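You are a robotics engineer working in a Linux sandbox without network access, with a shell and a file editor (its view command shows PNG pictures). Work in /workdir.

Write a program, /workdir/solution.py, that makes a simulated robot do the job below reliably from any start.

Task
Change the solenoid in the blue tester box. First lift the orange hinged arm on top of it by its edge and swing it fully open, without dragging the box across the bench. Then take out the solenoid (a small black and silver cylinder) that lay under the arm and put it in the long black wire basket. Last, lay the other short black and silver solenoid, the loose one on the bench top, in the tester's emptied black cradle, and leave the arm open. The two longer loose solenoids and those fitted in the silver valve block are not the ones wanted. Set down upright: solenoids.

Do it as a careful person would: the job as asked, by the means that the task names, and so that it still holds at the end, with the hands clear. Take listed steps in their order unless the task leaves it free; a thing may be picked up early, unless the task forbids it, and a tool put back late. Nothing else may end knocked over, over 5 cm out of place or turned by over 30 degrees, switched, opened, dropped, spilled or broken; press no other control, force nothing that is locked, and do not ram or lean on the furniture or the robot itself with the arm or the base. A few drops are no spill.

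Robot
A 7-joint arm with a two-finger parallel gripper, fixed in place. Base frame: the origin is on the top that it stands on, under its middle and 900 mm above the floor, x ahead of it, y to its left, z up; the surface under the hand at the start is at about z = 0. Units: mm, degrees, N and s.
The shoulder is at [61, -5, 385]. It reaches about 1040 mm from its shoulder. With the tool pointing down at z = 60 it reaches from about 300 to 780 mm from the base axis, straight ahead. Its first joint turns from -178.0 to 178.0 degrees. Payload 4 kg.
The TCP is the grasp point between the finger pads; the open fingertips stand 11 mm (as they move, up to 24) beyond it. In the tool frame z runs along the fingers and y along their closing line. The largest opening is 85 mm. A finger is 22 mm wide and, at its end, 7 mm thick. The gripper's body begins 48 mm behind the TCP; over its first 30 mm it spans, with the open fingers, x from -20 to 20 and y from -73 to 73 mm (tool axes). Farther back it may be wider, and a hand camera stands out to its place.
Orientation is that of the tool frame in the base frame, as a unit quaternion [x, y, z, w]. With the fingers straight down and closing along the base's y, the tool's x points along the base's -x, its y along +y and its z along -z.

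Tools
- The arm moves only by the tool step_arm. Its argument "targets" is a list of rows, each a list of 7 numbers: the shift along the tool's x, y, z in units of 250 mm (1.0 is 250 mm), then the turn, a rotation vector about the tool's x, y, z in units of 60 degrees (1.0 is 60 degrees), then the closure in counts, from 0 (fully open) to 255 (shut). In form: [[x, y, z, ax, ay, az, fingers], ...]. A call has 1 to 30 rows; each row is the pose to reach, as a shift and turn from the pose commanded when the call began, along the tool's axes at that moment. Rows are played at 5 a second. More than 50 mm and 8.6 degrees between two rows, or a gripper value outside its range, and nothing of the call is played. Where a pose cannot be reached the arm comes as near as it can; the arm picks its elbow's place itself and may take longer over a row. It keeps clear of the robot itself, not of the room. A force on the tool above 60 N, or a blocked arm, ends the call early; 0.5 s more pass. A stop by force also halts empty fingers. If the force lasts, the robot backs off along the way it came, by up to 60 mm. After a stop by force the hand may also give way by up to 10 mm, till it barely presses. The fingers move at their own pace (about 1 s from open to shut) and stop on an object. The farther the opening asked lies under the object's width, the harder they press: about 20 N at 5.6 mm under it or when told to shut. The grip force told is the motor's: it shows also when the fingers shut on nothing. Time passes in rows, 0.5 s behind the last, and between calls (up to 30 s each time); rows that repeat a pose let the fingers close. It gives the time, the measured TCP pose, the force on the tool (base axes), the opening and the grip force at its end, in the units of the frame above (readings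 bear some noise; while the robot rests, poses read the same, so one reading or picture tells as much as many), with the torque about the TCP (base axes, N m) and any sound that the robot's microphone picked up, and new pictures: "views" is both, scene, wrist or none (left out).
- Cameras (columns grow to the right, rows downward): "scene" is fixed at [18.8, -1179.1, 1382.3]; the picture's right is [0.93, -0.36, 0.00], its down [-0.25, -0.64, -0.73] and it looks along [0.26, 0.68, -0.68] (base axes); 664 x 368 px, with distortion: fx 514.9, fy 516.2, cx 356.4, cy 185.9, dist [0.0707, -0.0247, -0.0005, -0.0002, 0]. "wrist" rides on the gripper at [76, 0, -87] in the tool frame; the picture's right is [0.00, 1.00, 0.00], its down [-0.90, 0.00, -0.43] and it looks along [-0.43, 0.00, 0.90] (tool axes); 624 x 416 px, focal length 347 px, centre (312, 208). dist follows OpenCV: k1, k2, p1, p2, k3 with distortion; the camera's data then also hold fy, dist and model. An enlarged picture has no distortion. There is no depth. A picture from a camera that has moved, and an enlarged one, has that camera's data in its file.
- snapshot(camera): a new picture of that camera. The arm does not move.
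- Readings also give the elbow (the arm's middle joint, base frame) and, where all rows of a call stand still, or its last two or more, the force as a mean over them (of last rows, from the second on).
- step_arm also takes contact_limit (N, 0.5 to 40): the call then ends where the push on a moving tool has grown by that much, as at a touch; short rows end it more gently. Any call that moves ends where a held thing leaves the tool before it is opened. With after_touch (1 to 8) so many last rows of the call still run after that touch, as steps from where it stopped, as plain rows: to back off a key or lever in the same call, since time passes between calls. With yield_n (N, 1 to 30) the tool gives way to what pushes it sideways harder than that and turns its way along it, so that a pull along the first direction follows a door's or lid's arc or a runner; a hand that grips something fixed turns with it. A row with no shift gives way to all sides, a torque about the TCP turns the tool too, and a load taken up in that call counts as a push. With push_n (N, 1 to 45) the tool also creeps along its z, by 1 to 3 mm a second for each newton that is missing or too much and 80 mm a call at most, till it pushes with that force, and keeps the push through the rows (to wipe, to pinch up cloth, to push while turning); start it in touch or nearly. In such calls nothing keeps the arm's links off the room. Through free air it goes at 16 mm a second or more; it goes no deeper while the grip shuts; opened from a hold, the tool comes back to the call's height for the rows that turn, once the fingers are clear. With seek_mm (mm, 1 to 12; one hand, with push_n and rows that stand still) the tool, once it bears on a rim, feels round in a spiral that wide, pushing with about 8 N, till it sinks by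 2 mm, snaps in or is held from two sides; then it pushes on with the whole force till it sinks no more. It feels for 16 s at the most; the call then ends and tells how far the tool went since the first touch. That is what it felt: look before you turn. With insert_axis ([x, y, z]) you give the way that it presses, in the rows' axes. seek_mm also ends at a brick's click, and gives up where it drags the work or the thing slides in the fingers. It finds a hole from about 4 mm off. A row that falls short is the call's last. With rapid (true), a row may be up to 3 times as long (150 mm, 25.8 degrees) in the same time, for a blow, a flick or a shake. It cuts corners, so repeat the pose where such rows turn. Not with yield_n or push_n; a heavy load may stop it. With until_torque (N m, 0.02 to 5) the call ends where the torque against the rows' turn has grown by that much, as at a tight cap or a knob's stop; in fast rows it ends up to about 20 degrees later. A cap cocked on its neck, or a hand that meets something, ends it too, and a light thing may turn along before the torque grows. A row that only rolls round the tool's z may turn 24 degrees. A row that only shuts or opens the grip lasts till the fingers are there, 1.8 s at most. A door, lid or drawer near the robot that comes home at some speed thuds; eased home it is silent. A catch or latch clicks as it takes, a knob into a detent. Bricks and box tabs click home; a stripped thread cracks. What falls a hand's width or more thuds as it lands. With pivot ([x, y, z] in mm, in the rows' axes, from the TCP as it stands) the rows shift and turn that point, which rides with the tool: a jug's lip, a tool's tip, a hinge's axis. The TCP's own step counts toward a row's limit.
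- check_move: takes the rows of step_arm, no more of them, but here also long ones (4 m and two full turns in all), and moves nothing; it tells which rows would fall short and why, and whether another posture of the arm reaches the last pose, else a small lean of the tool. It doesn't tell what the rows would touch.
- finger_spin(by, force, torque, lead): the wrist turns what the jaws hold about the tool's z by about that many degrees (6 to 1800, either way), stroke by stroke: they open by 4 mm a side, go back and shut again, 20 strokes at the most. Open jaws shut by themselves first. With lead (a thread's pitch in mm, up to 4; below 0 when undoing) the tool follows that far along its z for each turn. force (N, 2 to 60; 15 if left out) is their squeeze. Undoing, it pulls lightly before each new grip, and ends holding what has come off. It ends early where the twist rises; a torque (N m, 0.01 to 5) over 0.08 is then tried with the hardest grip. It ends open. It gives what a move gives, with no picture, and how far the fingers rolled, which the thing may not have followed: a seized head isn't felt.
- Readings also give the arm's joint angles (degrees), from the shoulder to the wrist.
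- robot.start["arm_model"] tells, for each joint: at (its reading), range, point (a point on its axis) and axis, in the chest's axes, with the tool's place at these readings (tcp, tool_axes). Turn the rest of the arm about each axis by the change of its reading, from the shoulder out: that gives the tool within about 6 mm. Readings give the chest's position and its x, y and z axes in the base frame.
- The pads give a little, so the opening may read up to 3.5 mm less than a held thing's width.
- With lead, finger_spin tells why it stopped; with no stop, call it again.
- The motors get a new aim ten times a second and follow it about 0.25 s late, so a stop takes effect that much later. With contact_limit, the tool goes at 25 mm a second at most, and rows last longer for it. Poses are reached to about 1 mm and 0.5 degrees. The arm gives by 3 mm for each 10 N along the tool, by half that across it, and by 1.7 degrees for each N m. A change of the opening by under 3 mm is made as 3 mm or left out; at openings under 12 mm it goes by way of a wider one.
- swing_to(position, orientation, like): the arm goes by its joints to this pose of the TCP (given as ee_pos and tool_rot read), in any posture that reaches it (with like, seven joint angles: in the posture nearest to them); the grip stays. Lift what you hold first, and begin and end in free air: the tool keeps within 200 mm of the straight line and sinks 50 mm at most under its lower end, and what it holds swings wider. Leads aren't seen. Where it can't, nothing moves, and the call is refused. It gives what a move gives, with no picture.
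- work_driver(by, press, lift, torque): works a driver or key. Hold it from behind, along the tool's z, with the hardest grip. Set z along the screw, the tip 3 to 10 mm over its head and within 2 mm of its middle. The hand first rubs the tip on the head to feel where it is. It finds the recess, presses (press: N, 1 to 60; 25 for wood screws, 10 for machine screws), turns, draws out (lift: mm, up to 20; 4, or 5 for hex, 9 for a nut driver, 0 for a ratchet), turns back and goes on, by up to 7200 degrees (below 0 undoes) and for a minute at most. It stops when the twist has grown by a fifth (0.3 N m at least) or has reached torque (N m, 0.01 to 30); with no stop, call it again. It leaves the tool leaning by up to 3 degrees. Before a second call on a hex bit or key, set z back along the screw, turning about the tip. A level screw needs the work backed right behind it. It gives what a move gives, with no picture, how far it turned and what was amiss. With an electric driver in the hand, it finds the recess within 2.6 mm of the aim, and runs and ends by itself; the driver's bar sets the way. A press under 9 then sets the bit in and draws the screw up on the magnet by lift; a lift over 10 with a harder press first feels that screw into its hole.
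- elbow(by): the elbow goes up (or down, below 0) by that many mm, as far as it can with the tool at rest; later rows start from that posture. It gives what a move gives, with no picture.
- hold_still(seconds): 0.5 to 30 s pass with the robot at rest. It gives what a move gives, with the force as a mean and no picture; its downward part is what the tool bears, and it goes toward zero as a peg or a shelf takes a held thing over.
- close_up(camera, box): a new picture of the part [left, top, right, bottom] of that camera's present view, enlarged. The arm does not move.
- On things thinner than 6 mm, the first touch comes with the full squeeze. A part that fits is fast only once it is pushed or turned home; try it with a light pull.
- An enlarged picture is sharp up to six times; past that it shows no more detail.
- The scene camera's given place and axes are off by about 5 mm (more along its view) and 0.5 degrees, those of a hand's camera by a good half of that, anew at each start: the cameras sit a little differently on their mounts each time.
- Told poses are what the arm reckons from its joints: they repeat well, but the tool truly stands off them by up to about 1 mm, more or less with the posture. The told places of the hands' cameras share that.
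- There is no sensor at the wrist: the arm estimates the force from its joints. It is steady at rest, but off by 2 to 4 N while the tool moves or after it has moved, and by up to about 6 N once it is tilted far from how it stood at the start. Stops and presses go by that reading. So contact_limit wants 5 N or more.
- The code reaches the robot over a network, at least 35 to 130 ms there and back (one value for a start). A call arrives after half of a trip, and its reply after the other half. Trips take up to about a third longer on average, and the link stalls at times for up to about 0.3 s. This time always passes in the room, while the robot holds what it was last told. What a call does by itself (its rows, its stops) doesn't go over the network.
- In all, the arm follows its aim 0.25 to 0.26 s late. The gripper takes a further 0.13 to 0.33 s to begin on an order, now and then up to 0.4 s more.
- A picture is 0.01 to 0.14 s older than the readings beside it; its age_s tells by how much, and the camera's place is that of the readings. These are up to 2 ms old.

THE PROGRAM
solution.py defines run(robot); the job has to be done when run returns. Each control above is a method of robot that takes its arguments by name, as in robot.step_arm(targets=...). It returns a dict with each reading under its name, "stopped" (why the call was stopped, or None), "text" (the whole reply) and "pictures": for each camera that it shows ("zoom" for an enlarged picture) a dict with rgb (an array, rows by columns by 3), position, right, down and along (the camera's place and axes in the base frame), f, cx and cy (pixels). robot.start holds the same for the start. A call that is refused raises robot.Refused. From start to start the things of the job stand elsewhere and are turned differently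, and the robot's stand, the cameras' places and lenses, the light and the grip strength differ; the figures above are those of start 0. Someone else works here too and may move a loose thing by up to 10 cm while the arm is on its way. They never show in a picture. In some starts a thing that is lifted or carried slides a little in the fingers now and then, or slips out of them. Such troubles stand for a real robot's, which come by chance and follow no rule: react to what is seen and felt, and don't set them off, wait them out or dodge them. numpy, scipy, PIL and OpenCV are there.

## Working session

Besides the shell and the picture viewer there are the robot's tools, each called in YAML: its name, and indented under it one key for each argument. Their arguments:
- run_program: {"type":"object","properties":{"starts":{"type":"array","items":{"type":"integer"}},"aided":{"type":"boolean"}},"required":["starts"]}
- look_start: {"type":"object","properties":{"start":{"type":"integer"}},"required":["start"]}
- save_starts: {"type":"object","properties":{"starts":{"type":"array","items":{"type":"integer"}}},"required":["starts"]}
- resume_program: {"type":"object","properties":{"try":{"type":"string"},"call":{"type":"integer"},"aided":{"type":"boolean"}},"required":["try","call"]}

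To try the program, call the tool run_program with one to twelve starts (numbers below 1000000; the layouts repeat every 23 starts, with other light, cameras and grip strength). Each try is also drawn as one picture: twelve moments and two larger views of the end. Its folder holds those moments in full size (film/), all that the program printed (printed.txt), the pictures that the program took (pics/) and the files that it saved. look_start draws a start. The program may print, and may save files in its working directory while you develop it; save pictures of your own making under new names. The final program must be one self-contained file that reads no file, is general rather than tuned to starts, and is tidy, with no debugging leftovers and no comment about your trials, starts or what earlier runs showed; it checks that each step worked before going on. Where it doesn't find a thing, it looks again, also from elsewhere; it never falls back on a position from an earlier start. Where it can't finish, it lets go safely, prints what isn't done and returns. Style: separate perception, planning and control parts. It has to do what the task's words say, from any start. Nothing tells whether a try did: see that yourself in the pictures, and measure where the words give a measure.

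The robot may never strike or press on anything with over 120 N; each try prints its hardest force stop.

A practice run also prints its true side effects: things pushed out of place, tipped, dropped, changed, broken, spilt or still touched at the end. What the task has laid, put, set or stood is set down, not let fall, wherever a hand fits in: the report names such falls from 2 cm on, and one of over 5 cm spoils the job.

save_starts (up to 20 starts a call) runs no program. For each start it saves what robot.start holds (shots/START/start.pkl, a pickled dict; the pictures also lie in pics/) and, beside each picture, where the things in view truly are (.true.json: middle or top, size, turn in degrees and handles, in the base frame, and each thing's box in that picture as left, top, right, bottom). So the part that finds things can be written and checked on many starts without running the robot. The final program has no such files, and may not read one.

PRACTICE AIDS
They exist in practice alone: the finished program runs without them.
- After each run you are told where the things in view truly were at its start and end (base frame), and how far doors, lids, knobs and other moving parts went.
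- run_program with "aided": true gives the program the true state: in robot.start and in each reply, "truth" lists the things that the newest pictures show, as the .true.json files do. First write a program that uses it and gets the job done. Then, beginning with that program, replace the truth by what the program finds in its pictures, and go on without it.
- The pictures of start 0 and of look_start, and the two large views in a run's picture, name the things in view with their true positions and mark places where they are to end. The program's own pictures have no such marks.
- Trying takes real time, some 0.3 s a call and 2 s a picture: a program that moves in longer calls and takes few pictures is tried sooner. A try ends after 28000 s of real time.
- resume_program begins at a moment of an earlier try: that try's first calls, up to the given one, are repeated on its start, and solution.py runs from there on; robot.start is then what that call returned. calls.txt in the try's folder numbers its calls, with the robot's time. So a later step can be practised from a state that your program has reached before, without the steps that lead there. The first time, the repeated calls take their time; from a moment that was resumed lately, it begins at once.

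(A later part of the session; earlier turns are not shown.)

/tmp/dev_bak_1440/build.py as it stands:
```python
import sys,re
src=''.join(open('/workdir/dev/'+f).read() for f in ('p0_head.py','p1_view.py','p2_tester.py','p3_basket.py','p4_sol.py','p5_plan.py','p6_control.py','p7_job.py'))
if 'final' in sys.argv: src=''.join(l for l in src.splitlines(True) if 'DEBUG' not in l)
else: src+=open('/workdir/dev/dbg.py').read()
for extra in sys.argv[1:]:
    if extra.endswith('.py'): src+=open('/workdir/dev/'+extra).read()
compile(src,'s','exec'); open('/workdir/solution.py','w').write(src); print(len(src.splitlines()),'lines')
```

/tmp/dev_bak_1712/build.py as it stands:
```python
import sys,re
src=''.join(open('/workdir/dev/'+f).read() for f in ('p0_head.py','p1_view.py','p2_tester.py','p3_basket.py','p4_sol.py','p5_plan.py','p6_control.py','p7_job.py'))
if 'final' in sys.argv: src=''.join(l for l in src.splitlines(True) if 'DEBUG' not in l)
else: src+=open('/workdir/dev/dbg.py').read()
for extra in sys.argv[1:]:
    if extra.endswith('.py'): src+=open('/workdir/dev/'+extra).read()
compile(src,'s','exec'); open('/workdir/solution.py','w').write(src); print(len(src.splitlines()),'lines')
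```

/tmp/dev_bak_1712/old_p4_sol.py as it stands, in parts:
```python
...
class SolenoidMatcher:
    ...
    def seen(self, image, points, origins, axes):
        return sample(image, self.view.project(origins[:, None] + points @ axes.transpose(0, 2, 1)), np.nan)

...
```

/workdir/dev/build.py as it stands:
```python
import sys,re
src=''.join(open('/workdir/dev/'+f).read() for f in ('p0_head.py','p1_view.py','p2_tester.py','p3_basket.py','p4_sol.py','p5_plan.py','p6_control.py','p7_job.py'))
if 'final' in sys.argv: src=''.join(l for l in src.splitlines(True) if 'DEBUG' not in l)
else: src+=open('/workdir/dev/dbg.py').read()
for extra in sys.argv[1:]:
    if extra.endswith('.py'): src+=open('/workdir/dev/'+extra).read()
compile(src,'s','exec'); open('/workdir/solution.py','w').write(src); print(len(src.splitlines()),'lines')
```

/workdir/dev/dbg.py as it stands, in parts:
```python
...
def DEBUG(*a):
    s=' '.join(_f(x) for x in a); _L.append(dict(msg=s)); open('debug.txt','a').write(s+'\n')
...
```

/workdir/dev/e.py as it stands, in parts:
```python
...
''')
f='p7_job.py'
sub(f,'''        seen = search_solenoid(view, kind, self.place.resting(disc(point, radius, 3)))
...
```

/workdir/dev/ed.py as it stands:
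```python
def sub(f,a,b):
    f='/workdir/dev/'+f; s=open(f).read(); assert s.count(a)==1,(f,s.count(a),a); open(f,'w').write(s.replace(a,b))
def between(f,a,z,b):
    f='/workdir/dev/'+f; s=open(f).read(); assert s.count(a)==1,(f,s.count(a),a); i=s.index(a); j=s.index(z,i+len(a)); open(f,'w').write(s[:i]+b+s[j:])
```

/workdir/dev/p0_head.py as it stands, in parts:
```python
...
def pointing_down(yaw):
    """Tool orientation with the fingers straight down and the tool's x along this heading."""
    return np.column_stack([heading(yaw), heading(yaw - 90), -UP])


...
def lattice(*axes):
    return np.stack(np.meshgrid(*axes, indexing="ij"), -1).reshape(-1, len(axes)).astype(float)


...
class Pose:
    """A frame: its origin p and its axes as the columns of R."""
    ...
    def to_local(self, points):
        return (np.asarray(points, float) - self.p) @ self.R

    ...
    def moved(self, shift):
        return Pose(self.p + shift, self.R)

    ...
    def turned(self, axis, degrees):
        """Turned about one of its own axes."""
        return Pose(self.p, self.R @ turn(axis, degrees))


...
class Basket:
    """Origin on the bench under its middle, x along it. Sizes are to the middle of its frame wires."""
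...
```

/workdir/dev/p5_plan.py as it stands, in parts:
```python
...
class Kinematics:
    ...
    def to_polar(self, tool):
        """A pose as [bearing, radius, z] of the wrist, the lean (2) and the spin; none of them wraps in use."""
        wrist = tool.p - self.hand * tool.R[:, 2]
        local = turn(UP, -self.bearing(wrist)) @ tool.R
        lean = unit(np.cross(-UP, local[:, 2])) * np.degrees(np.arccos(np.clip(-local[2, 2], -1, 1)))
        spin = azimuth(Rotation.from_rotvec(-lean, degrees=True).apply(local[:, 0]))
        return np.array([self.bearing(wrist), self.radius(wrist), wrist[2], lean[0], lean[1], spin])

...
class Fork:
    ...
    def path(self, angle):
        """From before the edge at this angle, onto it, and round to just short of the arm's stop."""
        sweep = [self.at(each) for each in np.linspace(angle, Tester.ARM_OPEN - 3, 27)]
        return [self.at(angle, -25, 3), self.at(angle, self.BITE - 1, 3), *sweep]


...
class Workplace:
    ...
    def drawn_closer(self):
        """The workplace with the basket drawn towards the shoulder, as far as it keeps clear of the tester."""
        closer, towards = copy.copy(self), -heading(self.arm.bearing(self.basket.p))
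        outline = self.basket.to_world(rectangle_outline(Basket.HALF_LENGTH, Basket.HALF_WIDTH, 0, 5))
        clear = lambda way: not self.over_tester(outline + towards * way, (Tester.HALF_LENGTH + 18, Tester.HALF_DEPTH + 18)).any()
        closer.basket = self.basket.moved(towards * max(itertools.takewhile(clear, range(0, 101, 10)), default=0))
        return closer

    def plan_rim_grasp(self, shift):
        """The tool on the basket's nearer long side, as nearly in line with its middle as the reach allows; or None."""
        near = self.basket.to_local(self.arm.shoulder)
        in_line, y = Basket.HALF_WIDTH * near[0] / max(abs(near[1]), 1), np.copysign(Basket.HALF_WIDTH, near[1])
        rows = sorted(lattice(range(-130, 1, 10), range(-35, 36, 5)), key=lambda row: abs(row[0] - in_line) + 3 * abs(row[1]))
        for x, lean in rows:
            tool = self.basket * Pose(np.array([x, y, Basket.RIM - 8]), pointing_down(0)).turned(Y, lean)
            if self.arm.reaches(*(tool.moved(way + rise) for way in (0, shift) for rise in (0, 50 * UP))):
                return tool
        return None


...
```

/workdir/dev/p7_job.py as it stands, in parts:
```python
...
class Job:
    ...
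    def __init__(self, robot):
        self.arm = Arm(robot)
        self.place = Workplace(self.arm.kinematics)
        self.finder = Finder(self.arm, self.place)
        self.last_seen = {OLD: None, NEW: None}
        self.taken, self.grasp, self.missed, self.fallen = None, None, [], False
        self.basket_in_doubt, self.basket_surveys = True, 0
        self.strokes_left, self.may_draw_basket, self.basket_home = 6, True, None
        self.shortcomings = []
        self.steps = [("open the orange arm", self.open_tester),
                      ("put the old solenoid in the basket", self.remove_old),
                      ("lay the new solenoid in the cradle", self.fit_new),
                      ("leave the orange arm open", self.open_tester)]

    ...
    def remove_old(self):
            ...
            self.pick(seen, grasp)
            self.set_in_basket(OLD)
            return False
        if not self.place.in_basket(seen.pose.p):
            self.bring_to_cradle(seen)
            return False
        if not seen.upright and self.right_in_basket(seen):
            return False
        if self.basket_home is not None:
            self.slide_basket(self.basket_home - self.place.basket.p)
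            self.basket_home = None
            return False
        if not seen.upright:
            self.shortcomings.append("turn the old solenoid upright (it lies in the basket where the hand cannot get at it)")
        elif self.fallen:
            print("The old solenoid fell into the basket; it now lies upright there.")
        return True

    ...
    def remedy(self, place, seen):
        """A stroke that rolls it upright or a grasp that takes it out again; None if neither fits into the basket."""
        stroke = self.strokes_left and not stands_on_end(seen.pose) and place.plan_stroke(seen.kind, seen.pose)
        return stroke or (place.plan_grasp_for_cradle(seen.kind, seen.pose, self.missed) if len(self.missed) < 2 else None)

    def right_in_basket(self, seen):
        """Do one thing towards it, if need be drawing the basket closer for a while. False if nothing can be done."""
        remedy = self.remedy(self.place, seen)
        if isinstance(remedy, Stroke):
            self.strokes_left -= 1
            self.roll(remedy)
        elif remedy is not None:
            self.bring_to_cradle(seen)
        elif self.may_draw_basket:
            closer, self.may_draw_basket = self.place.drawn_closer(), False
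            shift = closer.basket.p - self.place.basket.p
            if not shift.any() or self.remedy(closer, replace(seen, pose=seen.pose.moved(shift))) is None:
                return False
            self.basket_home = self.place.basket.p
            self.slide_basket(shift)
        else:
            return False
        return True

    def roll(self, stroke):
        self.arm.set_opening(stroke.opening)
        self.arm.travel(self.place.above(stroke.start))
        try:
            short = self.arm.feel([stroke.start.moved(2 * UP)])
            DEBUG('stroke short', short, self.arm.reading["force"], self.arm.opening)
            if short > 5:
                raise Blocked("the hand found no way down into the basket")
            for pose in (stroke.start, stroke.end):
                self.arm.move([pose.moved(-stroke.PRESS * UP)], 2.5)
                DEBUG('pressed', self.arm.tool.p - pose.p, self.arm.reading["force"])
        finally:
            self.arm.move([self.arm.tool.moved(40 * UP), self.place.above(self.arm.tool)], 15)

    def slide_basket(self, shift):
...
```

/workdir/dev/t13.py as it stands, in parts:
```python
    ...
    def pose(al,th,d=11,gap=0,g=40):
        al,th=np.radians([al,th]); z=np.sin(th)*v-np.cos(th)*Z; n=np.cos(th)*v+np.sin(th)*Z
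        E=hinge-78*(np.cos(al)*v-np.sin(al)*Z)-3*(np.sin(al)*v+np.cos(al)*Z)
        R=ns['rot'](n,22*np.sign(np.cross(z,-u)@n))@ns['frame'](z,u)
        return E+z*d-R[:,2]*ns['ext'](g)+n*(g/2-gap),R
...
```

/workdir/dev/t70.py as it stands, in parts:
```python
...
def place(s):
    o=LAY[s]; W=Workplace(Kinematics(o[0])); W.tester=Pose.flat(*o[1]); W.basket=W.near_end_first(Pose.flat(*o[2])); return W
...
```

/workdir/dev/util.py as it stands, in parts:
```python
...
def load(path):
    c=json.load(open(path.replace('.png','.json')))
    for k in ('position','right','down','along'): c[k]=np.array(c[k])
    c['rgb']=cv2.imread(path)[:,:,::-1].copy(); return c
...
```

```bash
cd /workdir/dev; sed -n 290,435p p5_plan.py
```

```text
        return (np.abs(self.tester.to_local(points)[..., :2]) < half_size).all(-1)

    def resting(self, points):
        """The points at the height of the axis of a solenoid that lies there."""
        on_base = self.over_tester(points, (Tester.BASE_HALF_LENGTH, Tester.BASE_HALF_DEPTH))
        floor = np.select([on_base, self.over_tester(points), self.in_basket(points)],
                          [Tester.CRADLE_FLOOR, Tester.TOP, Basket.FLOOR])
        return points * [1, 1, 0] + UP * (floor[..., None] + Solenoid.RADIUS)

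    def in_cradle(self, kind, pose):
        x, y, z = self.tester.to_local(pose.to_world(kind.middle))
        return (abs(x) < Tester.RAIL_HALF_LENGTH - kind.length / 2 + 2 and abs(y) < 6
                and abs(z - Tester.CRADLE_FLOOR - kind.RADIUS) < 4 and abs(wrap(pose.yaw - self.tester.yaw, 180)) < 12)

    # ---- poses to look from ----

    def survey_poses(self):
        """High views that between them cover the bench round the robot."""
        return [Pose(self.arm.polar(bearing, 430, 400), pointing_down(bearing)).turned(Y, 20)
                for bearing in (0, -45, -90, 45, 90)]

    def overview(self, point):
        """A high pose that has this place well inside the hand camera's picture."""
        bearing = self.arm.bearing(point)
        return self.arm.raised(Pose(point * [1, 1, 0] + heading(bearing) * 30, pointing_down(bearing)), 360)

    def calibration_poses(self, point):
        """Three views of a place, turned and raised enough to tell the camera's errors from the place's own."""
        bearing = self.arm.bearing(point)
        return [Pose(point + UP * height - heading(bearing + spin) * back, pointing_down(bearing + spin))
                for spin, height, back in ((80, 110, 40), (0, 220, 20), (-80, 110, 40))]

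    def views_from(self, basket, places, target, dips, mount):
        """Usable tool poses with the camera at these places of the basket's frame and the target above the fingers."""
        for eye in basket.to_world(places):
            ahead = unit(target - eye)
            for swivel, dip in itertools.product((0, 25, 50), dips):
                right = turn(UP, -swivel) @ basket.R[:, 0]
                right = unit(right - ahead * (right @ ahead))
                tool = Pose(eye, np.column_stack([right, np.cross(ahead, right), ahead])).turned(X, -dip) * mount.inverse()
                if self.may_look_from(tool):
                    yield tool

    def view_of_basket(self, basket, mount):
        """A reachable pose with the camera as nearly over the basket's middle as may be, and all of it in view."""
        rim = basket.to_world(rectangle_outline(Basket.HALF_LENGTH, Basket.HALF_WIDTH, Basket.RIM, 90))
        places = sorted(lattice(range(0, -301, -20), range(0, -121, -20), (410, 440, 470)),
                        key=lambda place: np.hypot(place[0], 3 * place[1]) + place[2])
        for tool in self.views_from(basket, places, rim.mean(0), (9, 3), mount):
            seen = (tool * mount).to_local(rim)
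            if (np.abs(seen[:, :2] / seen[:, 2:]) < Hand.FIELD_OF_VIEW).all():
                return tool
        return None

    def view_into_basket(self, point, mount):
        """A reachable pose with the camera as nearly over this part of the basket's floor as may be."""
        x = np.clip(self.basket.to_local(point)[0], -130, 130)
        places = sorted(lattice(x - np.arange(0, 301, 20), range(0, -61, -20), [370]),
                        key=lambda place: np.hypot(place[0] - x, 4 * place[1]))
        return next(self.views_from(self.basket, places, self.basket.to_world([x, 0, Basket.FLOOR]), [12], mount), None)

    def view_of(self, point, mount):
        """A pose at travel height or above that has this place in good view."""
        if self.in_basket(point):
            return self.view_into_basket(point, mount)
        for tool in self.views_round_tester(point):
            if self.arm.reaches(tool):
                return tool
        bearing, radius = self.arm.bearing(point), self.arm.radius(point)
        tool = Pose(self.arm.polar(bearing, max(radius - 30, 275), TRAVEL_HEIGHT), pointing_down(bearing))
        return self.off_the_wall(self.arm.raised(tool.turned(Y, np.clip((radius - 650) / 8, 0, 30)), TRAVEL_HEIGHT))

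    def views_round_tester(self, point):
        """For a place on or close by the tester: poses from which neither its open arm nor its sides are in the way."""
        half_size = np.array([Tester.HALF_LENGTH, Tester.HALF_DEPTH])
        if self.over_tester(point):
            yield Pose(self.tester.p + UP * TRAVEL_HEIGHT, pointing_down(self.tester.yaw - 90))
        elif self.over_tester(point, half_size + 45):
            local = self.tester.to_local(point)[:2]
            outwards = self.tester.yaw + azimuth(local - np.clip(local, -half_size, half_size))
            for aside in (0, 35, -35):
                yield Pose(np.append(point[:2], TRAVEL_HEIGHT), pointing_down(outwards + aside))

    def side_views(self, pose):
        """Poses at travel height that show a solenoid from either side."""
        offset = 0.35 * (TRAVEL_HEIGHT - pose.p[2])
        for side in (90, -90):
            tools = (Pose(pose.at_height(TRAVEL_HEIGHT).p + heading(yaw) * offset, pointing_down(yaw))
                     for yaw in pose.yaw + side + np.array([0, 25, -25]))
            yield from itertools.islice(filter(self.may_look_from, tools), 1)

    def search_views(self, point, mount):
        """Where to look for a solenoid that went missing at this point: (pose, middle of the area, its radius)."""
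        areas = [(point, 150)] + [(thing.p, radius) for thing, radius in ((self.tester, 150), (self.basket, 150))
                                  if np.linalg.norm((thing.p - point)[:2]) < 350]
        views = [(self.view_of(middle, mount), middle, radius) for middle, radius in areas]
        views.append((self.off_the_wall(self.overview(point)), point, 290))
        return [view for view in views if view[0] is not None and self.arm.reaches(view[0])]

    # ---- room for the hand ----

    def too_far_back(self, tool):
        """How far the hand goes beyond the room that it may use behind the tester, which is plugged into a wall there."""
        return max(self.tester.to_local(tool.to_world(hand_points(round(Hand.WIDEST))))[:, 1].max() - self.ROOM_BEHIND, 0)

    def off_the_wall(self, tool):
        return tool.moved(-self.too_far_back(tool) * self.tester.R[:, 1])

    def may_look_from(self, tool):
        return self.arm.reaches(tool) and not self.too_far_back(tool)

    def hand_is_clear(self, tool, opening):
        points = tool.to_world(hand_points(round(opening)))
        if points[:, 2].min() < (Basket.FLOOR if self.in_basket(tool.p) else 0) + 1:
            return False
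        if not self.in_basket(tool.p) and self.too_far_back(tool):
            return False
        x, y, z = self.tester.to_local(points).T
        behind_arm = (y - Tester.HINGE[1]) - (z - Tester.HINGE[2]) * np.tan(np.radians(Tester.ARM_OPEN - 90))
        if ((np.abs(x) < 57) & (behind_arm > -10) & (behind_arm < 30) & (z < Tester.HINGE[2] + Tester.ARM_LENGTH + 4)).any():
            return False
        if any(((np.abs(x) > x0) & (np.abs(x) < x1) & (y > y0) & (y < y1) & (z < top)).any()
               for (x0, x1), (y0, y1), top in Tester.KEEP_OUT):
            return False
        if self.basket is None or np.linalg.norm((tool.p - self.basket.p)[:2]) > 330:
            return True
        local = self.basket.inverse() * tool
        return lift_over_rim(local.p[None], local.R[None], Hand.boxes(opening), 1.0)[0] <= 0

    def above(self, tool):
        """Where the hand waits before it goes down to this pose."""
        return self.arm.raised(tool, Basket.RIM + 55) if self.in_basket(tool.p) else tool.moved(UP * 50)

    def admits(self, tool, grip):
        return (self.arm.reaches(tool, self.above(tool))
                and all(self.hand_is_clear(tool, opening) for opening in (grip.opening, grip.width)))

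    # ---- opening the tester ----

    def plan_opening(self, angle):
        """The fork's path from this opening angle on; None if the robot cannot reach all of it."""
        paths = ([self.tester * pose for pose in Fork(skew).path(angle)] for skew in (22, 11, 0))
        return next((path for path in paths if self.arm.reaches(*path)), None)

    # ---- into the cradle ----
```

```bash
cd /workdir/dev; cat p6_control.py; cat t86.py; cat t87.py; cat res2.py; cat dropb.py; cat t70.py
```

```text
# ======================================================================================
# Control
# ======================================================================================

class Setback(Exception):
    """A step did not work, and may be tried again."""


class Dropped(Setback):
    """The held solenoid has left the fingers."""


class Blocked(Setback):
    """The hand met something on its way."""


class FellShort(Setback):
    """The arm did not get to a pose, with nothing in its way."""


class Failure(Exception):
    """The job cannot be finished."""


class Arm:
    """Moves the robot and takes its pictures."""
    ROWS_PER_CALL, TOUCH = 20, 7.0

    def __init__(self, robot):
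        self.robot, self.reading = robot, robot.start
        self.kinematics = Kinematics(robot.start)
        self.first_tool = self.tool
        pictures = robot.start["pictures"]
        self.balance = {camera: WhiteBalance(pictures[camera]) for camera in ("scene", "wrist")}
        self.first_views = {camera: View(balance(pictures[camera])) for camera, balance in self.balance.items()}
        self.mount = self.tool.inverse() * self.first_views["wrist"].camera
        self.camera_error = np.zeros(6)
        self.closure, self.held_width, self.collisions = 0, None, 0

    @property
    def tool(self):
        return Pose(np.array(self.reading["ee_pos"], float), Rotation.from_quat(self.reading["tool_rot"]).as_matrix())

    @property
    def opening(self):
        return self.reading["grip_width"]

    # ---- moves ----

    def play(self, poses, **options):
        """One call of rows, given as poses in the base frame. Returns why it stopped, if it did."""
        here = self.tool
        rows = [[*(here.to_local(pose.p) / 250).tolist(),
                 *(Rotation.from_matrix(here.R.T @ pose.R).as_rotvec(degrees=True) / 60).tolist(), self.closure]
                for pose in poses + poses[-1:]]
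        try:
            self.reading = self.robot.step_arm(targets=rows, views="none", **options)
        except self.robot.Refused as refusal:
            raise FellShort(f"a move was refused ({refusal})") from refusal
        if self.reading["stopped"]: DEBUG('stop', self.reading["stopped"][:60], self.tool.p, self.reading["force"])
        self.check_hold()
        return self.reading["stopped"]

    def check_hold(self):
        if self.held_width is not None and ("left the tool" in (self.reading["stopped"] or "")
                                            or self.opening < self.held_width - 5):
            self.held_width = None
            raise Dropped("the solenoid slipped out of the fingers")

    def is_at(self, pose, mm, degrees):
        return is_near(self.tool, pose, mm, degrees)

    def move(self, waypoints, mm=35.0):
        """Through the waypoints to the last of them, `mm` a row; gently while something is held."""
        start = self.tool
        poses = in_steps(start, waypoints, *((mm, 7.5) if self.held_width is None else (min(mm, 16.0), 5.0)))
        for first in range(0, len(poses), self.ROWS_PER_CALL):
            part = poses[first:first + self.ROWS_PER_CALL]
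            stopped = self.play(part)
            if not stopped and not self.is_at(part[-1], 6, 3) and self.is_at(part[-1], 30, 10):
                DEBUG('lag', self.tool.p, part[-1].p, self.reading["joint angles"], self.reading["force"])
                stopped = self.play(in_steps(self.tool, part[-1:], 10, 3))
            if stopped:
                self.back_off([start, *poses])
                raise Blocked("the hand met something")
            if not self.is_at(part[-1], 9, 4):
                DEBUG('short', self.tool.p, part[-1].p, self.reading["joint angles"], self.reading["force"])
                raise FellShort("the arm could not get there")

    def back_off(self, way):
        """After a collision: two rows back along the way that led to it."""
        self.collisions += 1
        reached = np.argmin([np.linalg.norm(pose.p - self.tool.p) + 3 * angle_between(pose.R, self.tool.R) for pose in way])
        self.play(in_steps(self.tool, way[max(reached - 2, 0):max(reached, 1)][::-1], 15, 5)[:self.ROWS_PER_CALL])

    def feel(self, waypoints, limit=TOUCH):
        """Slowly through the waypoints, stopping at a touch. Returns the way left to the last of them."""
        poses = in_steps(self.tool, waypoints, 5.0, 3.0)
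        for first in range(0, len(poses), self.ROWS_PER_CALL):
            if self.play(poses[first:first + self.ROWS_PER_CALL], contact_limit=limit):
                break
        return float(np.linalg.norm(self.tool.p - waypoints[-1].p))

    def settle(self, goal):
        """Take out what a long move has left of its error."""
        if not self.is_at(goal, 1.0, 0.5):
            self.move([goal])

    def swing_directly(self, goal):
        joints = self.kinematics.joints(goal)
        if joints is None:
            raise FellShort("a pose is out of reach")
        try:
            self.reading = self.robot.swing_to(position=goal.p.tolist(), like=joints.tolist(),
                                               orientation=Rotation.from_matrix(goal.R).as_quat().tolist())
        except self.robot.Refused as refusal:
            raise FellShort(f"a swing was refused ({refusal})") from refusal
        self.check_hold()
        if self.reading["stopped"]:
            self.collisions += 1
            raise Blocked("the hand met something")

    def swing(self, goal):
        """By the joints into the planning posture, in free air; by way of a high pose if no way leads there at once."""
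        bearing = self.kinematics.bearing(self.tool.p)
        for by_way_of in ([], *([self.kinematics.home(bearing + aside)] for aside in (0, 30, -30))):
            with contextlib.suppress(FellShort):
                for pose in (*by_way_of, goal):
                    self.swing_directly(pose)
                return
            DEBUG('swing refused')
        raise FellShort("the arm found no way into its working posture")

    def unwind(self):
        """Back into the planning posture; high and close to the base, where the hand has room to swing out."""
        self.rise(TRAVEL_HEIGHT)
        home = self.kinematics.home(self.kinematics.bearing(self.tool.p))
        with contextlib.suppress(FellShort):
            self.move([Pose(home.p, self.tool.R)])
        self.swing(home)

    def travel(self, goal):
        """To a pose, by way of the travel height unless it is close by."""
        if self.is_at(goal, 1.0, 0.5):
            return
        if self.is_at(goal.at_height(self.tool.p[2]), 25, 20):
            self.move([goal])
        else:
            if self.reading["joint angles"][5] < 0:
                self.unwind()
            try:
                self.move(self.kinematics.route(self.tool, goal))
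            except FellShort:
                self.unwind()
                self.move(self.kinematics.route(self.tool, goal))
        self.settle(goal)

    def rise(self, z, mm=25.0):
        self.move([self.kinematics.raised(self.tool, z)], mm)

    # ---- fingers ----

    def set_opening(self, opening):
        self.held_width, self.closure = None, Hand.counts(opening)
        for _ in range(3):
            if abs(self.opening - opening) > 2.5:
                self.play([self.tool] * 3)

    def grip(self, width):
        """Close on something of this width, and check that it is there."""
        self.closure = Hand.counts(width - 10)
        self.play([self.tool] * 7)
        DEBUG('grip', self.opening, self.reading["grasp_force"])
        if not width - 4 < self.opening < width + 2.5:
            raise Setback(f"the fingers closed to {self.opening:.0f} mm instead of {width:.0f}")
        self.held_width = self.opening

    # ---- pictures ----

    def as_view(self, camera, picture):
        picture = self.balance[camera](picture)
        if camera == "scene":
            return View(picture)
        return View(picture, self.camera_error, [self.tool.to_world(corners(box)) for box in Hand.fingers(self.opening)])

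    def look(self, camera):
        return self.as_view(camera, self.robot.snapshot(camera=camera)["pictures"][camera])

    def close_up(self, camera, point, radius):
        """An enlarged view that shows `radius` mm round a point."""
        view = self.first_views[camera]
        if camera == "wrist":
            point = self.first_tool.to_world(self.tool.to_local(point))
        half = np.clip(radius * view.pixels_per_mm(point) / view.size[1], 1 / 12, 1 / 2) * view.size
        middle = np.clip(view.project(point), half, view.size - half)
        box = np.round([*(middle - half), *(middle + half)]).astype(int).tolist()
        return self.as_view(camera, self.robot.close_up(camera=camera, box=box)["pictures"]["zoom"])


from t70 import *
def case(s,seed):
    W=place(s); sd=LAY[s][3]; r=np.random.default_rng(seed+100*s)
    while True:
        x=sd[1]-20+r.normal(0,25)+(r.random()<0.3)*r.uniform(20,150); y=sd[2]*.5+r.normal(-5,20); yaw=r.normal(0,22)+180*(r.random()<0.4)
        roll=r.choice([30,30,60,90,105,105])*r.choice([-1,1])
        l=Pose.flat(x,y,yaw,16.5).moved(3*heading(yaw)).turned(X,roll)
        pts=l.to_world([[OLD.back,0,0],[OLD.FRONT,0,0],[OLD.tip,0,0],[0,0,19]])
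        if (np.abs(pts[:,1])+[12,12,5,2]<47).all() and (np.abs(pts[:,0])+5<179).all(): return W,l,(x,y,yaw,roll)
def loop(W,l):
    for _ in range(4):
        s=W.plan_stroke(OLD,W.basket*l)
        if s is None: return (2 if W.plan_grasp_for_cradle(OLD,W.basket*l,[]) else 0),l
        d=W.basket.R.T@(s.end.p-s.start.p)*[1,1,0]/2; roll=roll_of(l); l=l.moved(d).turned(X,-np.sign(roll)*np.degrees(np.linalg.norm(d)/12))
        if abs(roll_of(l))<15: return 1,l
    return 0,l
def one(a):
    W,l,c=case(*a); r,l=loop(W,l); r2=r; C=W.drawn_closer(); sh=C.basket.p-W.basket.p
    if not r: r2,l=loop(C,l)
    return (a[0],*c,r,r2,roll_of(l),np.linalg.norm(sh),W.plan_rim_grasp(sh) is not None and C.plan_rim_grasp(-sh) is not None)
if __name__=='__main__':
    t=time.time()
    with mp.Pool(2) as P: R=np.array(P.map(one,[(s,k) for s in range(23) for k in range(3)],1))
    print(time.time()-t,[np.bincount(R[:,k].astype(int)) for k in (5,6)],R[::3,8],R[::3,9])
    for r in R:
        if not r[6]: print(np.round(r))
from t70 import *
import re
nums=lambda s:list(map(float,re.findall(r'-?\d+\.?\d*',s)))
for run in sys.argv[1:]:
    lines=open(f'/workdir/runs/{run}/debug.txt').read().split('\n'); B=place(int(run.split('start')[1].split('_')[0])%23).basket
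    print('==',run); on=not any('SETBACK' in l for l in lines); best=None; out=[]
    for l in lines:
        if 'SETBACK' in l: on=True
        if not on: continue
        if l.startswith('  stroke '):
            q=nums(l); best=q if best is None or q[-1]<best[-1] else best; continue
        if best: out.append(f'   plan left{best[0]:.0f} op{best[1]:.0f} {best[3:8]} ex {best[-1]}'); best=None
        if 'truth spare' in l:
            q=nums(l)
            if q[2]<45: out.append(f'T {B.to_local(q[:3]).round()} yaw {wrap(q[3]-B.yaw):.0f} tilt {q[4]:.0f}')
        elif l.startswith('fit wrist old 35'):
            q=nums(l)[1:]; out.append(f' fit {B.to_local(q[:3]).round()} yaw {wrap(q[3]-B.yaw):.0f} p{q[4]:.0f} r{q[5]:.0f} s{q[6]:.0f}')
        elif l.startswith(('stroke short','pressed','stroked','SETBACK','grasp','stop')): out.append('   '+l[:70])
    if best: out.append(f'   plan left{best[0]:.0f} op{best[1]:.0f} {best[3:8]} ex {best[-1]}')
    print('\n'.join(out[:int(os.environ.get('N',22))] if (os:=__import__('os')) else 0))

import json as _json, glob as _glob
def _setup(robot):
    """Job state for a resumed try of a run without log; the try is recognised by the tester's and basket's truth."""
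    now=robot.start
    T={t['name']:t for t in now.get('truth') or []}
    RUN,S=open('/workdir/dev/which.txt').read().split()
    start=_pk.load(open(f'/workdir/shots/{S}/start.pkl','rb')); robot.start=start; job=Job(robot); job.arm.reading={**start,**now}
    job.arm.reading=robot.hold_still(seconds=0.5)
    TT={t['name']:t for f in _glob.glob(f'/workdir/shots/{S}/pics/*.true.json') for t in (lambda d: d if isinstance(d,list) else d['things'])(_json.load(open(f)))}
    pics=[]
    for f in sorted(_glob.glob(f'/workdir/runs/{RUN}_start{S}/pics/*_zoom.json'))[:3]:
        p=_json.load(open(f)); p['rgb']=cv2.imread(f[:-5]+'.png')[:,:,::-1].copy(); pics.append(job.arm.balance['wrist'](p))
    t=TT['solenoid tester']; job.place.tester,job.arm.camera_error,mis=calibrate_on_tester(pics,Pose.flat(*t['centre'][:2],t['yaw']))
    DEBUG('tester', job.place.tester.p[:2], job.place.tester.yaw, job.arm.camera_error, mis)
    job.arm.set_opening(85); job.arm.rise(250)
    job.finder.measure_basket(); job.basket_in_doubt=False
    job.last_seen[OLD]=job.place.basket.to_world([-90,0,16]); job.steps=job.steps[1:2]
    return job
def _run(robot):
    job=_setup(robot); job.run()

_g0=Workplace.plan_grasp_for_basket; _first=[1]; _drop=[1]
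def _g(self,kind,pose):
    grasp=_g0(self,kind,pose)
    if _first:
        _first.pop(); side=1 if (pose.R[:,0]@self.tester.R[:,0])<0 else -1; lean=grasp.set_down.lean
        held=grasp.grip.held(side,lean-30 if lean>3 else lean+30); return replace(grasp,tool=pose*held.inverse(),held=held)
    return grasp
Workplace.plan_grasp_for_basket=_g
_go0=Job.go_over_basket
def _go(self,kind):
    if _drop:
        _drop.pop(); rng=np.random.default_rng(int(abs(self.arm.first_tool.p[0]*10+self.arm.first_tool.p[2]*1000)))
        self.arm.travel(self.grasp.set_down.path[0])
        t=self.arm.tool; goal=Pose(t.p+self.place.basket.R@[rng.uniform(-8,3),rng.uniform(-12,3),0],turn(UP,rng.uniform(-20,20))@t.R)
        with contextlib.suppress(Setback): self.arm.move([goal])
        self.arm.set_opening(self.grasp.grip.opening); DEBUG('TESTDROP')
        raise Dropped('test drop')
    return _go0(self,kind)
Job.go_over_basket=_go
def _run(robot):
    job=Job(robot); job.steps=job.steps[:2]; job.run()
from lg import *
import multiprocessing as mp
LAY=pickle.load(open('/tmp/layouts.pkl','rb'))
def place(s):
    o=LAY[s]; W=Workplace(Kinematics(o[0])); W.tester=Pose.flat(*o[1]); W.basket=W.near_end_first(Pose.flat(*o[2])); return W
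def case(s,seed):
    W=place(s); sd=LAY[s][3]; r=np.random.default_rng(seed+100*s)
    x=np.clip(sd[1]-10+r.normal(0,18)+(r.random()<0.2)*r.uniform(20,90),-148,100); y=np.clip(sd[2]+r.normal(0,12),-32,32); yaw=sd[3]+r.normal(0,8)+180*(r.random()<0.2)
    roll=r.choice([30,30,30,30,30,60,87,105])*r.choice([-1,1])
    return W,W.basket*Pose.flat(x,y,yaw,16.7).turned(X,roll),(x,y,yaw,roll)
def slack(W,pose,grip,lowest,highest,margin=1.5):
    l=W.basket.inverse()*pose; res=[]
    for side in (1,-1):
        def ex(rows):
            p, R = grip.tools(l, side, rows)
            return np.array([W.lowest_in_basket(grip, p, R, Hand.boxes(grip.opening), margin) - p[:, 2], W.overreach(p, R), (lowest - rows).max(1), (rows - highest).max(1)])
        if W.arm.joints(Pose(*(v[0] for v in grip.tools(pose,side,np.zeros((1,4))))).moved(-150*heading(W.arm.bearing(pose.p)))) is None and 0: continue
        for start in (-15,15):
            row,value=evolve(lambda r:-ex(r).max(0),(0,5,start,0),np.subtract(highest, lowest) / 4, 10, 96)
            res.append(value)
            if value>0: return value
    return max(res)
def one(a):
    W,pose,c=case(*a); roll=c[3]; k=OLD
    out=[slack(W,pose,Grip.by_ends(k,3),(-14,-8,-40,-6),(14,22,40,6)), slack(W,pose,Grip.by_shoulders(k),(-16,-1,-40,-6),(16,22,40,6)),
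         slack(W,pose,Grip.by_block(k),(-12,-1,max(roll-42,-40),-5),(12,14,min(roll+42,40),5)) if abs(roll)<70 else -99,
         slack(W,pose,Grip.by_ends(k,3),(-16,-10,-40,-9),(16,24,40,9)), slack(W,pose,Grip.by_shoulders(k),(-22,-5,-40,-10),(22,24,40,10)),
         slack(W,pose,Grip.by_block(k),(-24,-6,max(roll-50,-40),-10),(24,16,min(roll+50,40),10)) if abs(roll)<70 else -99]
    return (a[0],*c,*out)
if __name__=='__main__':
    with mp.Pool(2) as P: R=np.array(P.map(one,[(s,k) for s in range(23) for k in range(4)]))
    pickle.dump(R,open('/tmp/t70.pkl','wb'))
    ok=R[:,5:]>-0.5; np.set_printoptions(precision=2)
    for m in (np.abs(R[:,4])==30,np.abs(R[:,4])>30): print(m.sum(),ok[m].mean(0),ok[m,:3].any(1).mean(),ok[m,3:].any(1).mean())
    for r,o in zip(R,ok):
        if not o[3:].any(): print(np.round(r))
```

```bash
cd /workdir/dev; export OMP_NUM_THREADS=1 OPENBLAS_NUM_THREADS=1; cat > /tmp/e1.py <<'EOF'
import sys; sys.path.insert(0,'/workdir/dev')
from ed import *
sub('p5_plan.py','''        rows = sorted(lattice(range(-130, 1, 10), range(-35, 36, 5)), key=lambda row: abs(row[0] - in_line) + 3 * abs(row[1]))
        for x, lean in rows:
            tool = self.basket * Pose(np.array([x, y, Basket.RIM - 8]), pointing_down(0)).turned(Y, lean)
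''','''        rows = lattice(range(-130, 1, 10), range(-35, 36, 5), (0, 180))
        for x, lean, spin in sorted(rows, key=lambda row: abs(row[0] - in_line) + 3 * abs(row[1]) + row[2] / 9):
            tool = self.basket * Pose(np.array([x, y, Basket.RIM - 8]), pointing_down(spin)).turned(Y, lean)
''')
EOF
python /tmp/e1.py; python build.py; sed -n 1,30p p0_head.py; cat > t88.py <<'EOF'
from t70 import *
for s in range(23):
    W=place(s); C=W.drawn_closer(); sh=C.basket.p-W.basket.p
    near=W.basket.to_local(W.arm.shoulder)
    out=[]
    for P,d in ((W,sh),(C,-sh)):
        t=P.plan_rim_grasp(d)
        out.append(None if t is None else (P.basket.to_local(t.p).round()[:2].tolist(), W.arm.to_polar(t)[3:].round().tolist()))
    print(s, near[:2].round(), round(np.linalg.norm(sh)), out)
EOF
python t88.py
```

```text
2361 lines
"""Change the solenoid in the blue tester box.

The file has five parts: geometry and part shapes, perception, planning, control, and the job.
Units are mm, degrees and N, in the robot's base frame unless a name says otherwise.
"""
import contextlib
import copy
import functools
import itertools
from dataclasses import dataclass, replace

import cv2
import numpy as np
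from scipy.optimize import least_squares
from scipy.spatial.transform import Rotation

# ======================================================================================
# Geometry and part shapes
# ======================================================================================

X, Y, UP = np.eye(3)


def unit(vector):
    vector = np.asarray(vector, float)
    return vector / max(np.linalg.norm(vector), 1e-9)


def heading(degrees):
    return np.stack([np.cos(np.radians(degrees)), np.sin(np.radians(degrees)), np.zeros_like(degrees)], -1)
0 [-739.  -62.] 100 [([-130.0, -49.0], [0.0, -0.0, -1.0]), ([-130.0, -49.0], [0.0, -0.0, -1.0])]
1 [-510. -630.] 70 [([-40.0, -49.0], [-8.0, -6.0, -54.0]), ([-40.0, -49.0], [-8.0, -6.0, -55.0])]
2 [-731. -462.] 100 [([-90.0, -48.0], [-6.0, -8.0, -35.0]), ([-90.0, -48.0], [-6.0, -8.0, -36.0])]
3 [-787. -417.] 100 [([-90.0, -49.0], [-8.0, -13.0, -31.0]), ([-90.0, -49.0], [-8.0, -13.0, -31.0])]
4 [-792. -339.] 40 [([-110.0, -48.0], [-2.0, -5.0, -24.0]), ([-110.0, -48.0], [-2.0, -5.0, -24.0])]
5 [-567. -586.] 100 [([-60.0, -48.0], [-4.0, -3.0, -48.0]), ([-60.0, -48.0], [-4.0, -3.0, -49.0])]
6 [-415. -776.] 100 [None, None]
7 [-794. -261.] 80 [([-130.0, -48.0], [0.0, -0.0, -18.0]), ([-130.0, -48.0], [0.0, -0.0, -18.0])]
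8 [-706. -581.] 100 [([-60.0, -48.0], [-22.0, -20.0, -47.0]), ([-60.0, -48.0], [-22.0, -20.0, -49.0])]
9 [-769. -381.] 100 [([-110.0, -48.0], [-2.0, -4.0, -28.0]), ([-110.0, -48.0], [-2.0, -4.0, -28.0])]
10 [-570. -556.] 100 [([-60.0, -48.0], [0.0, -0.0, -45.0]), ([-60.0, -48.0], [0.0, -0.0, -45.0])]
11 [-446. -693.] 100 [([-40.0, -49.0], [-13.0, -7.0, -63.0]), ([-40.0, -49.0], [-13.0, -7.0, -64.0])]
12 [-538. -579.] 80 [([-50.0, -48.0], [0.0, -0.0, -47.0]), ([-50.0, -48.0], [0.0, -0.0, -47.0])]
13 [-826. -282.] 100 [([-130.0, -48.0], [-2.0, -5.0, -19.0]), ([-130.0, -48.0], [-2.0, -5.0, -19.0])]
14 [-309. -760.] 100 [([-20.0, -48.0], [-29.0, -6.0, -79.0]), ([-20.0, -48.0], [-30.0, -5.0, -81.0])]
15 [-493. -659.] 70 [([-40.0, -48.0], [-13.0, -8.0, -59.0]), ([-40.0, -48.0], [-13.0, -8.0, -59.0])]
16 [-607. -578.] 100 [([-60.0, -49.0], [-7.0, -7.0, -47.0]), ([-60.0, -49.0], [-7.0, -7.0, -48.0])]
17 [-711. -579.] 100 [([-60.0, -49.0], [-22.0, -20.0, -47.0]), ([-60.0, -49.0], [-22.0, -20.0, -48.0])]
18 [-824. -387.] 100 [([-110.0, -48.0], [-7.0, -13.0, -28.0]), ([-110.0, -48.0], [-7.0, -13.0, -29.0])]
19 [-194. -793.] 90 [None, None]
20 [-537. -560.] 60 [([-50.0, -49.0], [0.0, -0.0, -46.0]), ([-50.0, -49.0], [0.0, -0.0, -46.0])]
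21 [-626. -519.] 40 [([-60.0, -48.0], [-3.0, -4.0, -41.0]), ([-60.0, -48.0], [-3.0, -4.0, -41.0])]
22 [-785. -358.] 100 [([-110.0, -48.0], [-2.0, -5.0, -26.0]), ([-110.0, -48.0], [-2.0, -5.0, -26.0])]
```

```bash
cd /workdir/dev; export OMP_NUM_THREADS=1 OPENBLAS_NUM_THREADS=1; cat > /tmp/e1.py <<'EOF'
import sys; sys.path.insert(0,'/workdir/dev')
from ed import *
sub('p5_plan.py','''        rows = lattice(range(-130, 1, 10), range(-35, 36, 5), (0, 180))
        for x, lean, spin in sorted(rows, key=lambda row: abs(row[0] - in_line) + 3 * abs(row[1]) + row[2] / 9):
            tool = self.basket * Pose(np.array([x, y, Basket.RIM - 8]), pointing_down(spin)).turned(Y, lean)
''','''        rows = lattice(range(-130, 1, 10), range(-35, 36, 5))
        for x, lean in sorted(rows, key=lambda row: abs(row[0] - in_line) + 3 * abs(row[1])):
            tool = self.basket * Pose(np.array([x, y, Basket.RIM - 8]), pointing_down(0)).turned(Y, lean)
''')
sub('p7_job.py','''            if not shift.any() or self.remedy(closer, replace(seen, pose=seen.pose.moved(shift))) is None:
                return False
''','''            if not (shift.any() and self.place.plan_rim_grasp(shift)
                    and self.remedy(closer, replace(seen, pose=seen.pose.moved(shift)))):
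                return False
''')
sub('p7_job.py','''        if self.basket_home is not None:
            self.slide_basket(self.basket_home - self.place.basket.p)
            self.basket_home = None
            return False
        if not seen.upright:''','''        if self.push_basket_back():
            return False
        if not seen.upright:''')
sub('p7_job.py','''    def roll(self, stroke):''','''    def push_basket_back(self):
        """To where it stood before it was drawn closer. False if there is nothing (more) to be done about that."""
        if self.basket_home is None:
            return False
        shift = self.basket_home - self.place.basket.p
        if np.linalg.norm(shift) > 20 and self.pushes_left:
            self.pushes_left -= 1
            self.slide_basket(shift)
            return True
        if np.linalg.norm(shift) > 45:
            self.shortcomings.append("push the basket back to its place")
        self.basket_home = None
        return False

    def roll(self, stroke):''')
sub('p7_job.py','''        self.strokes_left, self.may_draw_basket, self.basket_home = 6, True, None
''','''        self.strokes_left, self.pushes_left, self.may_draw_basket, self.basket_home = 6, 3, True, None
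''')
sub('res2.py','''    RUN,S=open('/workdir/dev/which.txt').read().split()
''','''    cands=[l.split() for l in open('/workdir/dev/which.txt') if l.strip()]
    def _d(c):
        s=_pk.load(open(f'/workdir/shots/{c[1]}/start.pkl','rb')); return np.abs(np.array(s['chest position'])-now['chest position']).sum()+100*np.abs(np.array(s['chest axes'])-now['chest axes']).sum()
    RUN,S=min(cands,key=_d); DEBUG('which',RUN,S,[_d(c) for c in cands])
''')
sub('t87.py',"'stroked',","'slid ','grip',")
EOF
python /tmp/e1.py; grep -n "class Pose" -A12 p0_head.py | head -30; ls /workdir/shots | tr '\n' ' ' | cut -c1-600; echo; for r in 042_start178 042_start183 042_start176 042_start187; do ls -d /workdir/runs/$r 2>/dev/null; done; ls -d /workdir/runs/04[2-9]* | tr '\n' ' '; for s in 176 178 183; do python - <<EOF
import pickle
s=pickle.load(open('/workdir/shots/$s/start.pkl','rb')); print(s['chest position'], s['chest axes'])
EOF
done
```

```text
77:class Pose:
78-    """A frame: its origin p and its axes as the columns of R."""
79-    p: np.ndarray
80-    R: np.ndarray
81-
82-    @staticmethod
83-    def flat(x, y, yaw, z=0.0):
84-        return Pose(np.array([x, y, z], float), turn(UP, yaw))
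85-
86-    @property
87-    def yaw(self):
88-        return azimuth(self.R[:, 0])
89-
0 1 10 1000 1001 1002 1003 1004 1005 1006 1007 1008 1009 1010 1011 1012 1013 1014 1015 1016 1017 1018 1019 1020 1021 1022 1023 1024 1025 1026 1027 1028 1029 1030 1031 1032 1033 1034 1035 1036 1037 1038 1039 1040 1041 1042 1043 1044 1045 1046 1047 1048 1049 1050 1051 1052 1053 1054 1055 1056 1057 1058 1059 1060 1061 1062 1063 1064 1065 1066 1067 1068 1069 1070 1071 1072 1073 1074 1075 1076 1077 1078 1079 1080 1081 1082 1083 1084 1085 1086 1087 1088 1089 1090 1091 1092 1093 1094 1095 1096 1097 1098 1099 11 1100 1101 1102 1103 1104 1105 1106 1107 1108 1109 1110 1111 1112 1113 1114 1115 1116 1117 

/workdir/runs/042_start178
/workdir/runs/042_start183
/workdir/runs/042_start176
/workdir/runs/042_start187
/workdir/runs/042_start176 /workdir/runs/042_start177 /workdir/runs/042_start178 /workdir/runs/042_start179 /workdir/runs/042_start180 /workdir/runs/042_start181 /workdir/runs/042_start182 /workdir/runs/042_start183 /workdir/runs/042_start184 /workdir/runs/042_start185 /workdir/runs/042_start186 /workdir/runs/042_start187 /workdir/runs/044_start184 /workdir/runs/045_start184 /workdir/runs/046_start178 /workdir/runs/047_start183 /workdir/runs/048_start0 /workdir/runs/048_start1 /workdir/runs/048_start10 /workdir/runs/048_start12 /workdir/runs/048_start13 /workdir/runs/048_start15 /workdir/runs/048_start2 /workdir/runs/048_start20 /workdir/runs/048_start22 /workdir/runs/048_start4 /workdir/runs/048_start5 /workdir/runs/048_start7 /workdir/runs/049_start0 [0.0, -0.1, 384.8] [[1.0, 0.0004, 0.0], [-0.0004, 1.0, 0.0], [0.0, 0.0, 1.0]]
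[0.1, -0.2, 384.8] [[1.0, 0.0, 0.0], [0.0, 1.0, 0.0], [0.0, 0.0, 1.0]]
[-0.1, -0.0, 384.8] [[1.0, 0.0, 0.0], [0.0, 1.0, 0.0], [0.0, 0.0, 1.0]]
```

```bash
cd /workdir/dev; export OMP_NUM_THREADS=1 OPENBLAS_NUM_THREADS=1; cat > /tmp/e1.py <<'EOF'
import sys; sys.path.insert(0,'/workdir/dev')
from ed import *
between('res2.py',"    def _d(c):","    start=_pk",'''    T={t['name']:t for t in robot.snapshot(camera='scene').get('truth') or []}
    def _d(c):
        TT={t['name']:t for f in _glob.glob(f'/workdir/shots/{c[1]}/pics/*.true.json') for t in (lambda d: d if isinstance(d,list) else d['things'])(_json.load(open(f)))}
        return np.mean([np.linalg.norm(np.subtract(TT[n].get('centre',[0,0,0]),T[n].get('centre',[0,0,0]))) for n in T if n in TT])
    RUN,S=min(cands,key=_d); DEBUG('which',RUN,S,[_d(c) for c in cands])
''')
EOF
python /tmp/e1.py; cat res2.py | head -20; cat ed.py; for s in 1 4 13 20 22; do grep -n "SETBACK\|TESTDROP" -B1 /workdir/runs/048_start$s/debug.txt | head -3;  done; for r in 042_start176 042_start178 042_start183; do echo $r; sed -n '55,75p' /workdir/runs/$r/calls.txt | cut -c1-110; done
```

```text
import json as _json, glob as _glob
def _setup(robot):
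    """Job state for a resumed try of a run without log; the try is recognised by the tester's and basket's truth."""
    now=robot.start
    T={t['name']:t for t in now.get('truth') or []}
    cands=[l.split() for l in open('/workdir/dev/which.txt') if l.strip()]
    T={t['name']:t for t in robot.snapshot(camera='scene').get('truth') or []}
    def _d(c):
        TT={t['name']:t for f in _glob.glob(f'/workdir/shots/{c[1]}/pics/*.true.json') for t in (lambda d: d if isinstance(d,list) else d['things'])(_json.load(open(f)))}
        return np.mean([np.linalg.norm(np.subtract(TT[n].get('centre',[0,0,0]),T[n].get('centre',[0,0,0]))) for n in T if n in TT])
    RUN,S=min(cands,key=_d); DEBUG('which',RUN,S,[_d(c) for c in cands])
    start=_pk.load(open(f'/workdir/shots/{S}/start.pkl','rb')); robot.start=start; job=Job(robot); job.arm.reading={**start,**now}
    job.arm.reading=robot.hold_still(seconds=0.5)
    TT={t['name']:t for f in _glob.glob(f'/workdir/shots/{S}/pics/*.true.json') for t in (lambda d: d if isinstance(d,list) else d['things'])(_json.load(open(f)))}
    pics=[]
    for f in sorted(_glob.glob(f'/workdir/runs/{RUN}_start{S}/pics/*_zoom.json'))[:3]:
        p=_json.load(open(f)); p['rgb']=cv2.imread(f[:-5]+'.png')[:,:,::-1].copy(); pics.append(job.arm.balance['wrist'](p))
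    t=TT['solenoid tester']; job.place.tester,job.arm.camera_error,mis=calibrate_on_tester(pics,Pose.flat(*t['centre'][:2],t['yaw']))
    DEBUG('tester', job.place.tester.p[:2], job.place.tester.yaw, job.arm.camera_error, mis)
def sub(f,a,b):
    f='/workdir/dev/'+f; s=open(f).read(); assert s.count(a)==1,(f,s.count(a),a); open(f,'w').write(s.replace(a,b))
def between(f,a,z,b):
    f='/workdir/dev/'+f; s=open(f).read(); assert s.count(a)==1,(f,s.count(a),a); i=s.index(a); j=s.index(z,i+len(a)); open(f,'w').write(s[:i]+b+s[j:])
35-   truth spare [904.0 -127.0 18.0] 122.0 tilt 60 [0.0 36.0]
36:TESTDROP
37:SETBACK test drop
35-   truth spare [928.0 -128.0 18.0] 172.0 tilt 60 [0.0 36.0]
36:TESTDROP
37:SETBACK test drop
35-   truth spare [774.0 -117.0 15.0] -31.0 tilt 108 [-1.0 31.0]
36:TESTDROP
37:SETBACK test drop
34-   truth spare [728.0 -41.0 18.0] -72.0 tilt 60 [0.0 36.0]
35:TESTDROP
36:SETBACK test drop
39-stop stopped in row 5: the held thing left the tool; the commande [380.5 459.2 169.2] [0.4 0.6 0.0]
40:SETBACK the solenoid slipped out of the fingers
--
042_start176
55 102.7 s close_up
56 104.2 s close_up
57 105.7 s snapshot
58 105.8 s close_up
59 107.5 s close_up
60 109.2 s close_up
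61 110.8 s close_up
62 112.6 s close_up
63 114.1 s close_up
64 115.7 s close_up
65 117.1 s close_up
66 118.8 s close_up
67 120.4 s close_up
68 121.9 s close_up
69 123.6 s close_up
70 125.3 s close_up
71 131.8 s step_arm
72 132.8 s step_arm
73 132.8 s snapshot
74 132.9 s close_up
75 134.2 s close_up
042_start178
55 105.8 s close_up
56 110.3 s step_arm
57 110.3 s snapshot
58 110.6 s close_up
59 117.2 s step_arm
60 117.2 s close_up
61 121.7 s step_arm
62 125.6 s step_arm
63 130.4 s step_arm
64 134.5 s step_arm
65 134.6 s close_up
66 135.9 s step_arm
67 138.8 s step_arm
68 141.6 s step_arm
69 143.5 s step_arm
70 146.1 s step_arm
71 148.2 s step_arm
72 152.2 s step_arm
73 152.2 s close_up
74 158.3 s step_arm
75 158.3 s close_up
042_start183
55 108.3 s close_up
56 110.1 s close_up
57 111.6 s close_up
58 113.5 s close_up
59 115.1 s close_up
60 116.8 s close_up
61 118.4 s close_up
62 119.9 s close_up
63 121.6 s close_up
64 127.9 s step_arm
65 129.5 s step_arm
66 130.6 s step_arm
67 130.7 s snapshot
68 130.8 s close_up
69 132.3 s close_up
70 133.8 s close_up
71 135.3 s close_up
72 136.9 s snapshot
73 137.1 s close_up
74 138.9 s close_up
75 140.7 s close_up
```

```bash
cd /workdir/dev; printf '042 176\n042 178\n042 183\n048 1\n048 4\n048 13\n048 20\n048 22\n' > which.txt; python build.py res2.py
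```

```text
2400 lines
```

resume_program:
  try: "042_start178"
  call: 60
  aided: true

```text
start 178: the program ran to its end; ended at 374 s after 94 calls; force stops 0; side effects: none; picture: runs/050_start178/film.png
truly, at the start (base frame, mm): probe arm middle [526.0, 74.0, 115.0], turned to 0.1 degrees (shut -9.0, open 106.0); spare solenoid middle [515.0, 51.0, 94.0], turned -45.0 degrees; mesh basket top [969.0, -99.0, 5.0], turned -46.0 degrees; lock-up solenoid middle [327.0, -241.0, 16.0], turned -25.0 degrees; tester cradle top [509.0, 57.0, 79.0], turned -45.0 degrees; solenoid tester middle [509.0, 57.0, 60.0], turned -45.0 degrees; bath lid middle [276.0, 361.0, 205.0], turned -45.0 degrees; solenoid tester plug middle [688.0, 292.0, 200.0], turned -45.0 degrees; tester on key middle [480.0, -29.0, 35.0], slid to -0.0 (shut 0.0, open 2.0); ultrasonic bath plug middle [490.0, 490.0, 270.0], turned -45.0 degrees; test key middle [509.0, -57.0, 35.0], slid to -0.0 (shut 0.0, open 2.0); bath heat key middle [280.0, 224.0, 45.0], slid to -0.0 (shut 0.0, open 2.0)
truly, at the end (base frame, mm): probe arm middle [564.0, 112.0, 152.0], turned to 106.0 degrees (shut -9.0, open 106.0); spare solenoid middle [864.0, -1.0, 19.0], turned -79.0 degrees; mesh basket top [968.0, -97.0, 5.0], turned -46.0 degrees; lock-up solenoid middle [327.0, -241.0, 16.0], turned -25.0 degrees; tester cradle top [509.0, 57.0, 79.0], turned -45.0 degrees; solenoid tester middle [509.0, 57.0, 60.0], turned -45.0 degrees; mesh basket middle [968.0, -97.0, 72.0], turned -46.0 degrees; solenoid tester plug middle [688.0, 292.0, 200.0], turned -45.0 degrees; test key middle [509.0, -57.0, 35.0], slid to -0.0 (shut 0.0, open 2.0); solenoid tester cord middle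 [629.0, 228.0, 38.0]; valve body bolt middle [708.0, -300.0, 4.0], turned 175.0 degrees; valve body bolt middle [703.0, -314.0, 4.0], turned 178.0 degrees; tester on key middle [480.0, -29.0, 35.0], slid to -0.0 (shut 0.0, open 2.0); valve body bolt middle [699.0, -334.0, 4.0], turned -156.0 degrees
truly, parts that move: probe arm turns from -9 (shut) to 106 (open) degrees: 0.1 at the start, 0.1 to 106 on the way, 106 at the end; tester on key slides from 0 (shut) to 2 (open) mm: -0 at the start, -0 to -0 on the way, -0 at the end; test key slides from 0 (shut) to 2 (open) mm: -0 at the start, -0 to -0 on the way, -0 at the end; bath heat key slides from 0 (shut) to 2 (open) mm: -0 at the start, -0 to -0 on the way, -0 at the end
Not done: turn the old solenoid upright (it lies in the basket where the hand cannot get at it).
```

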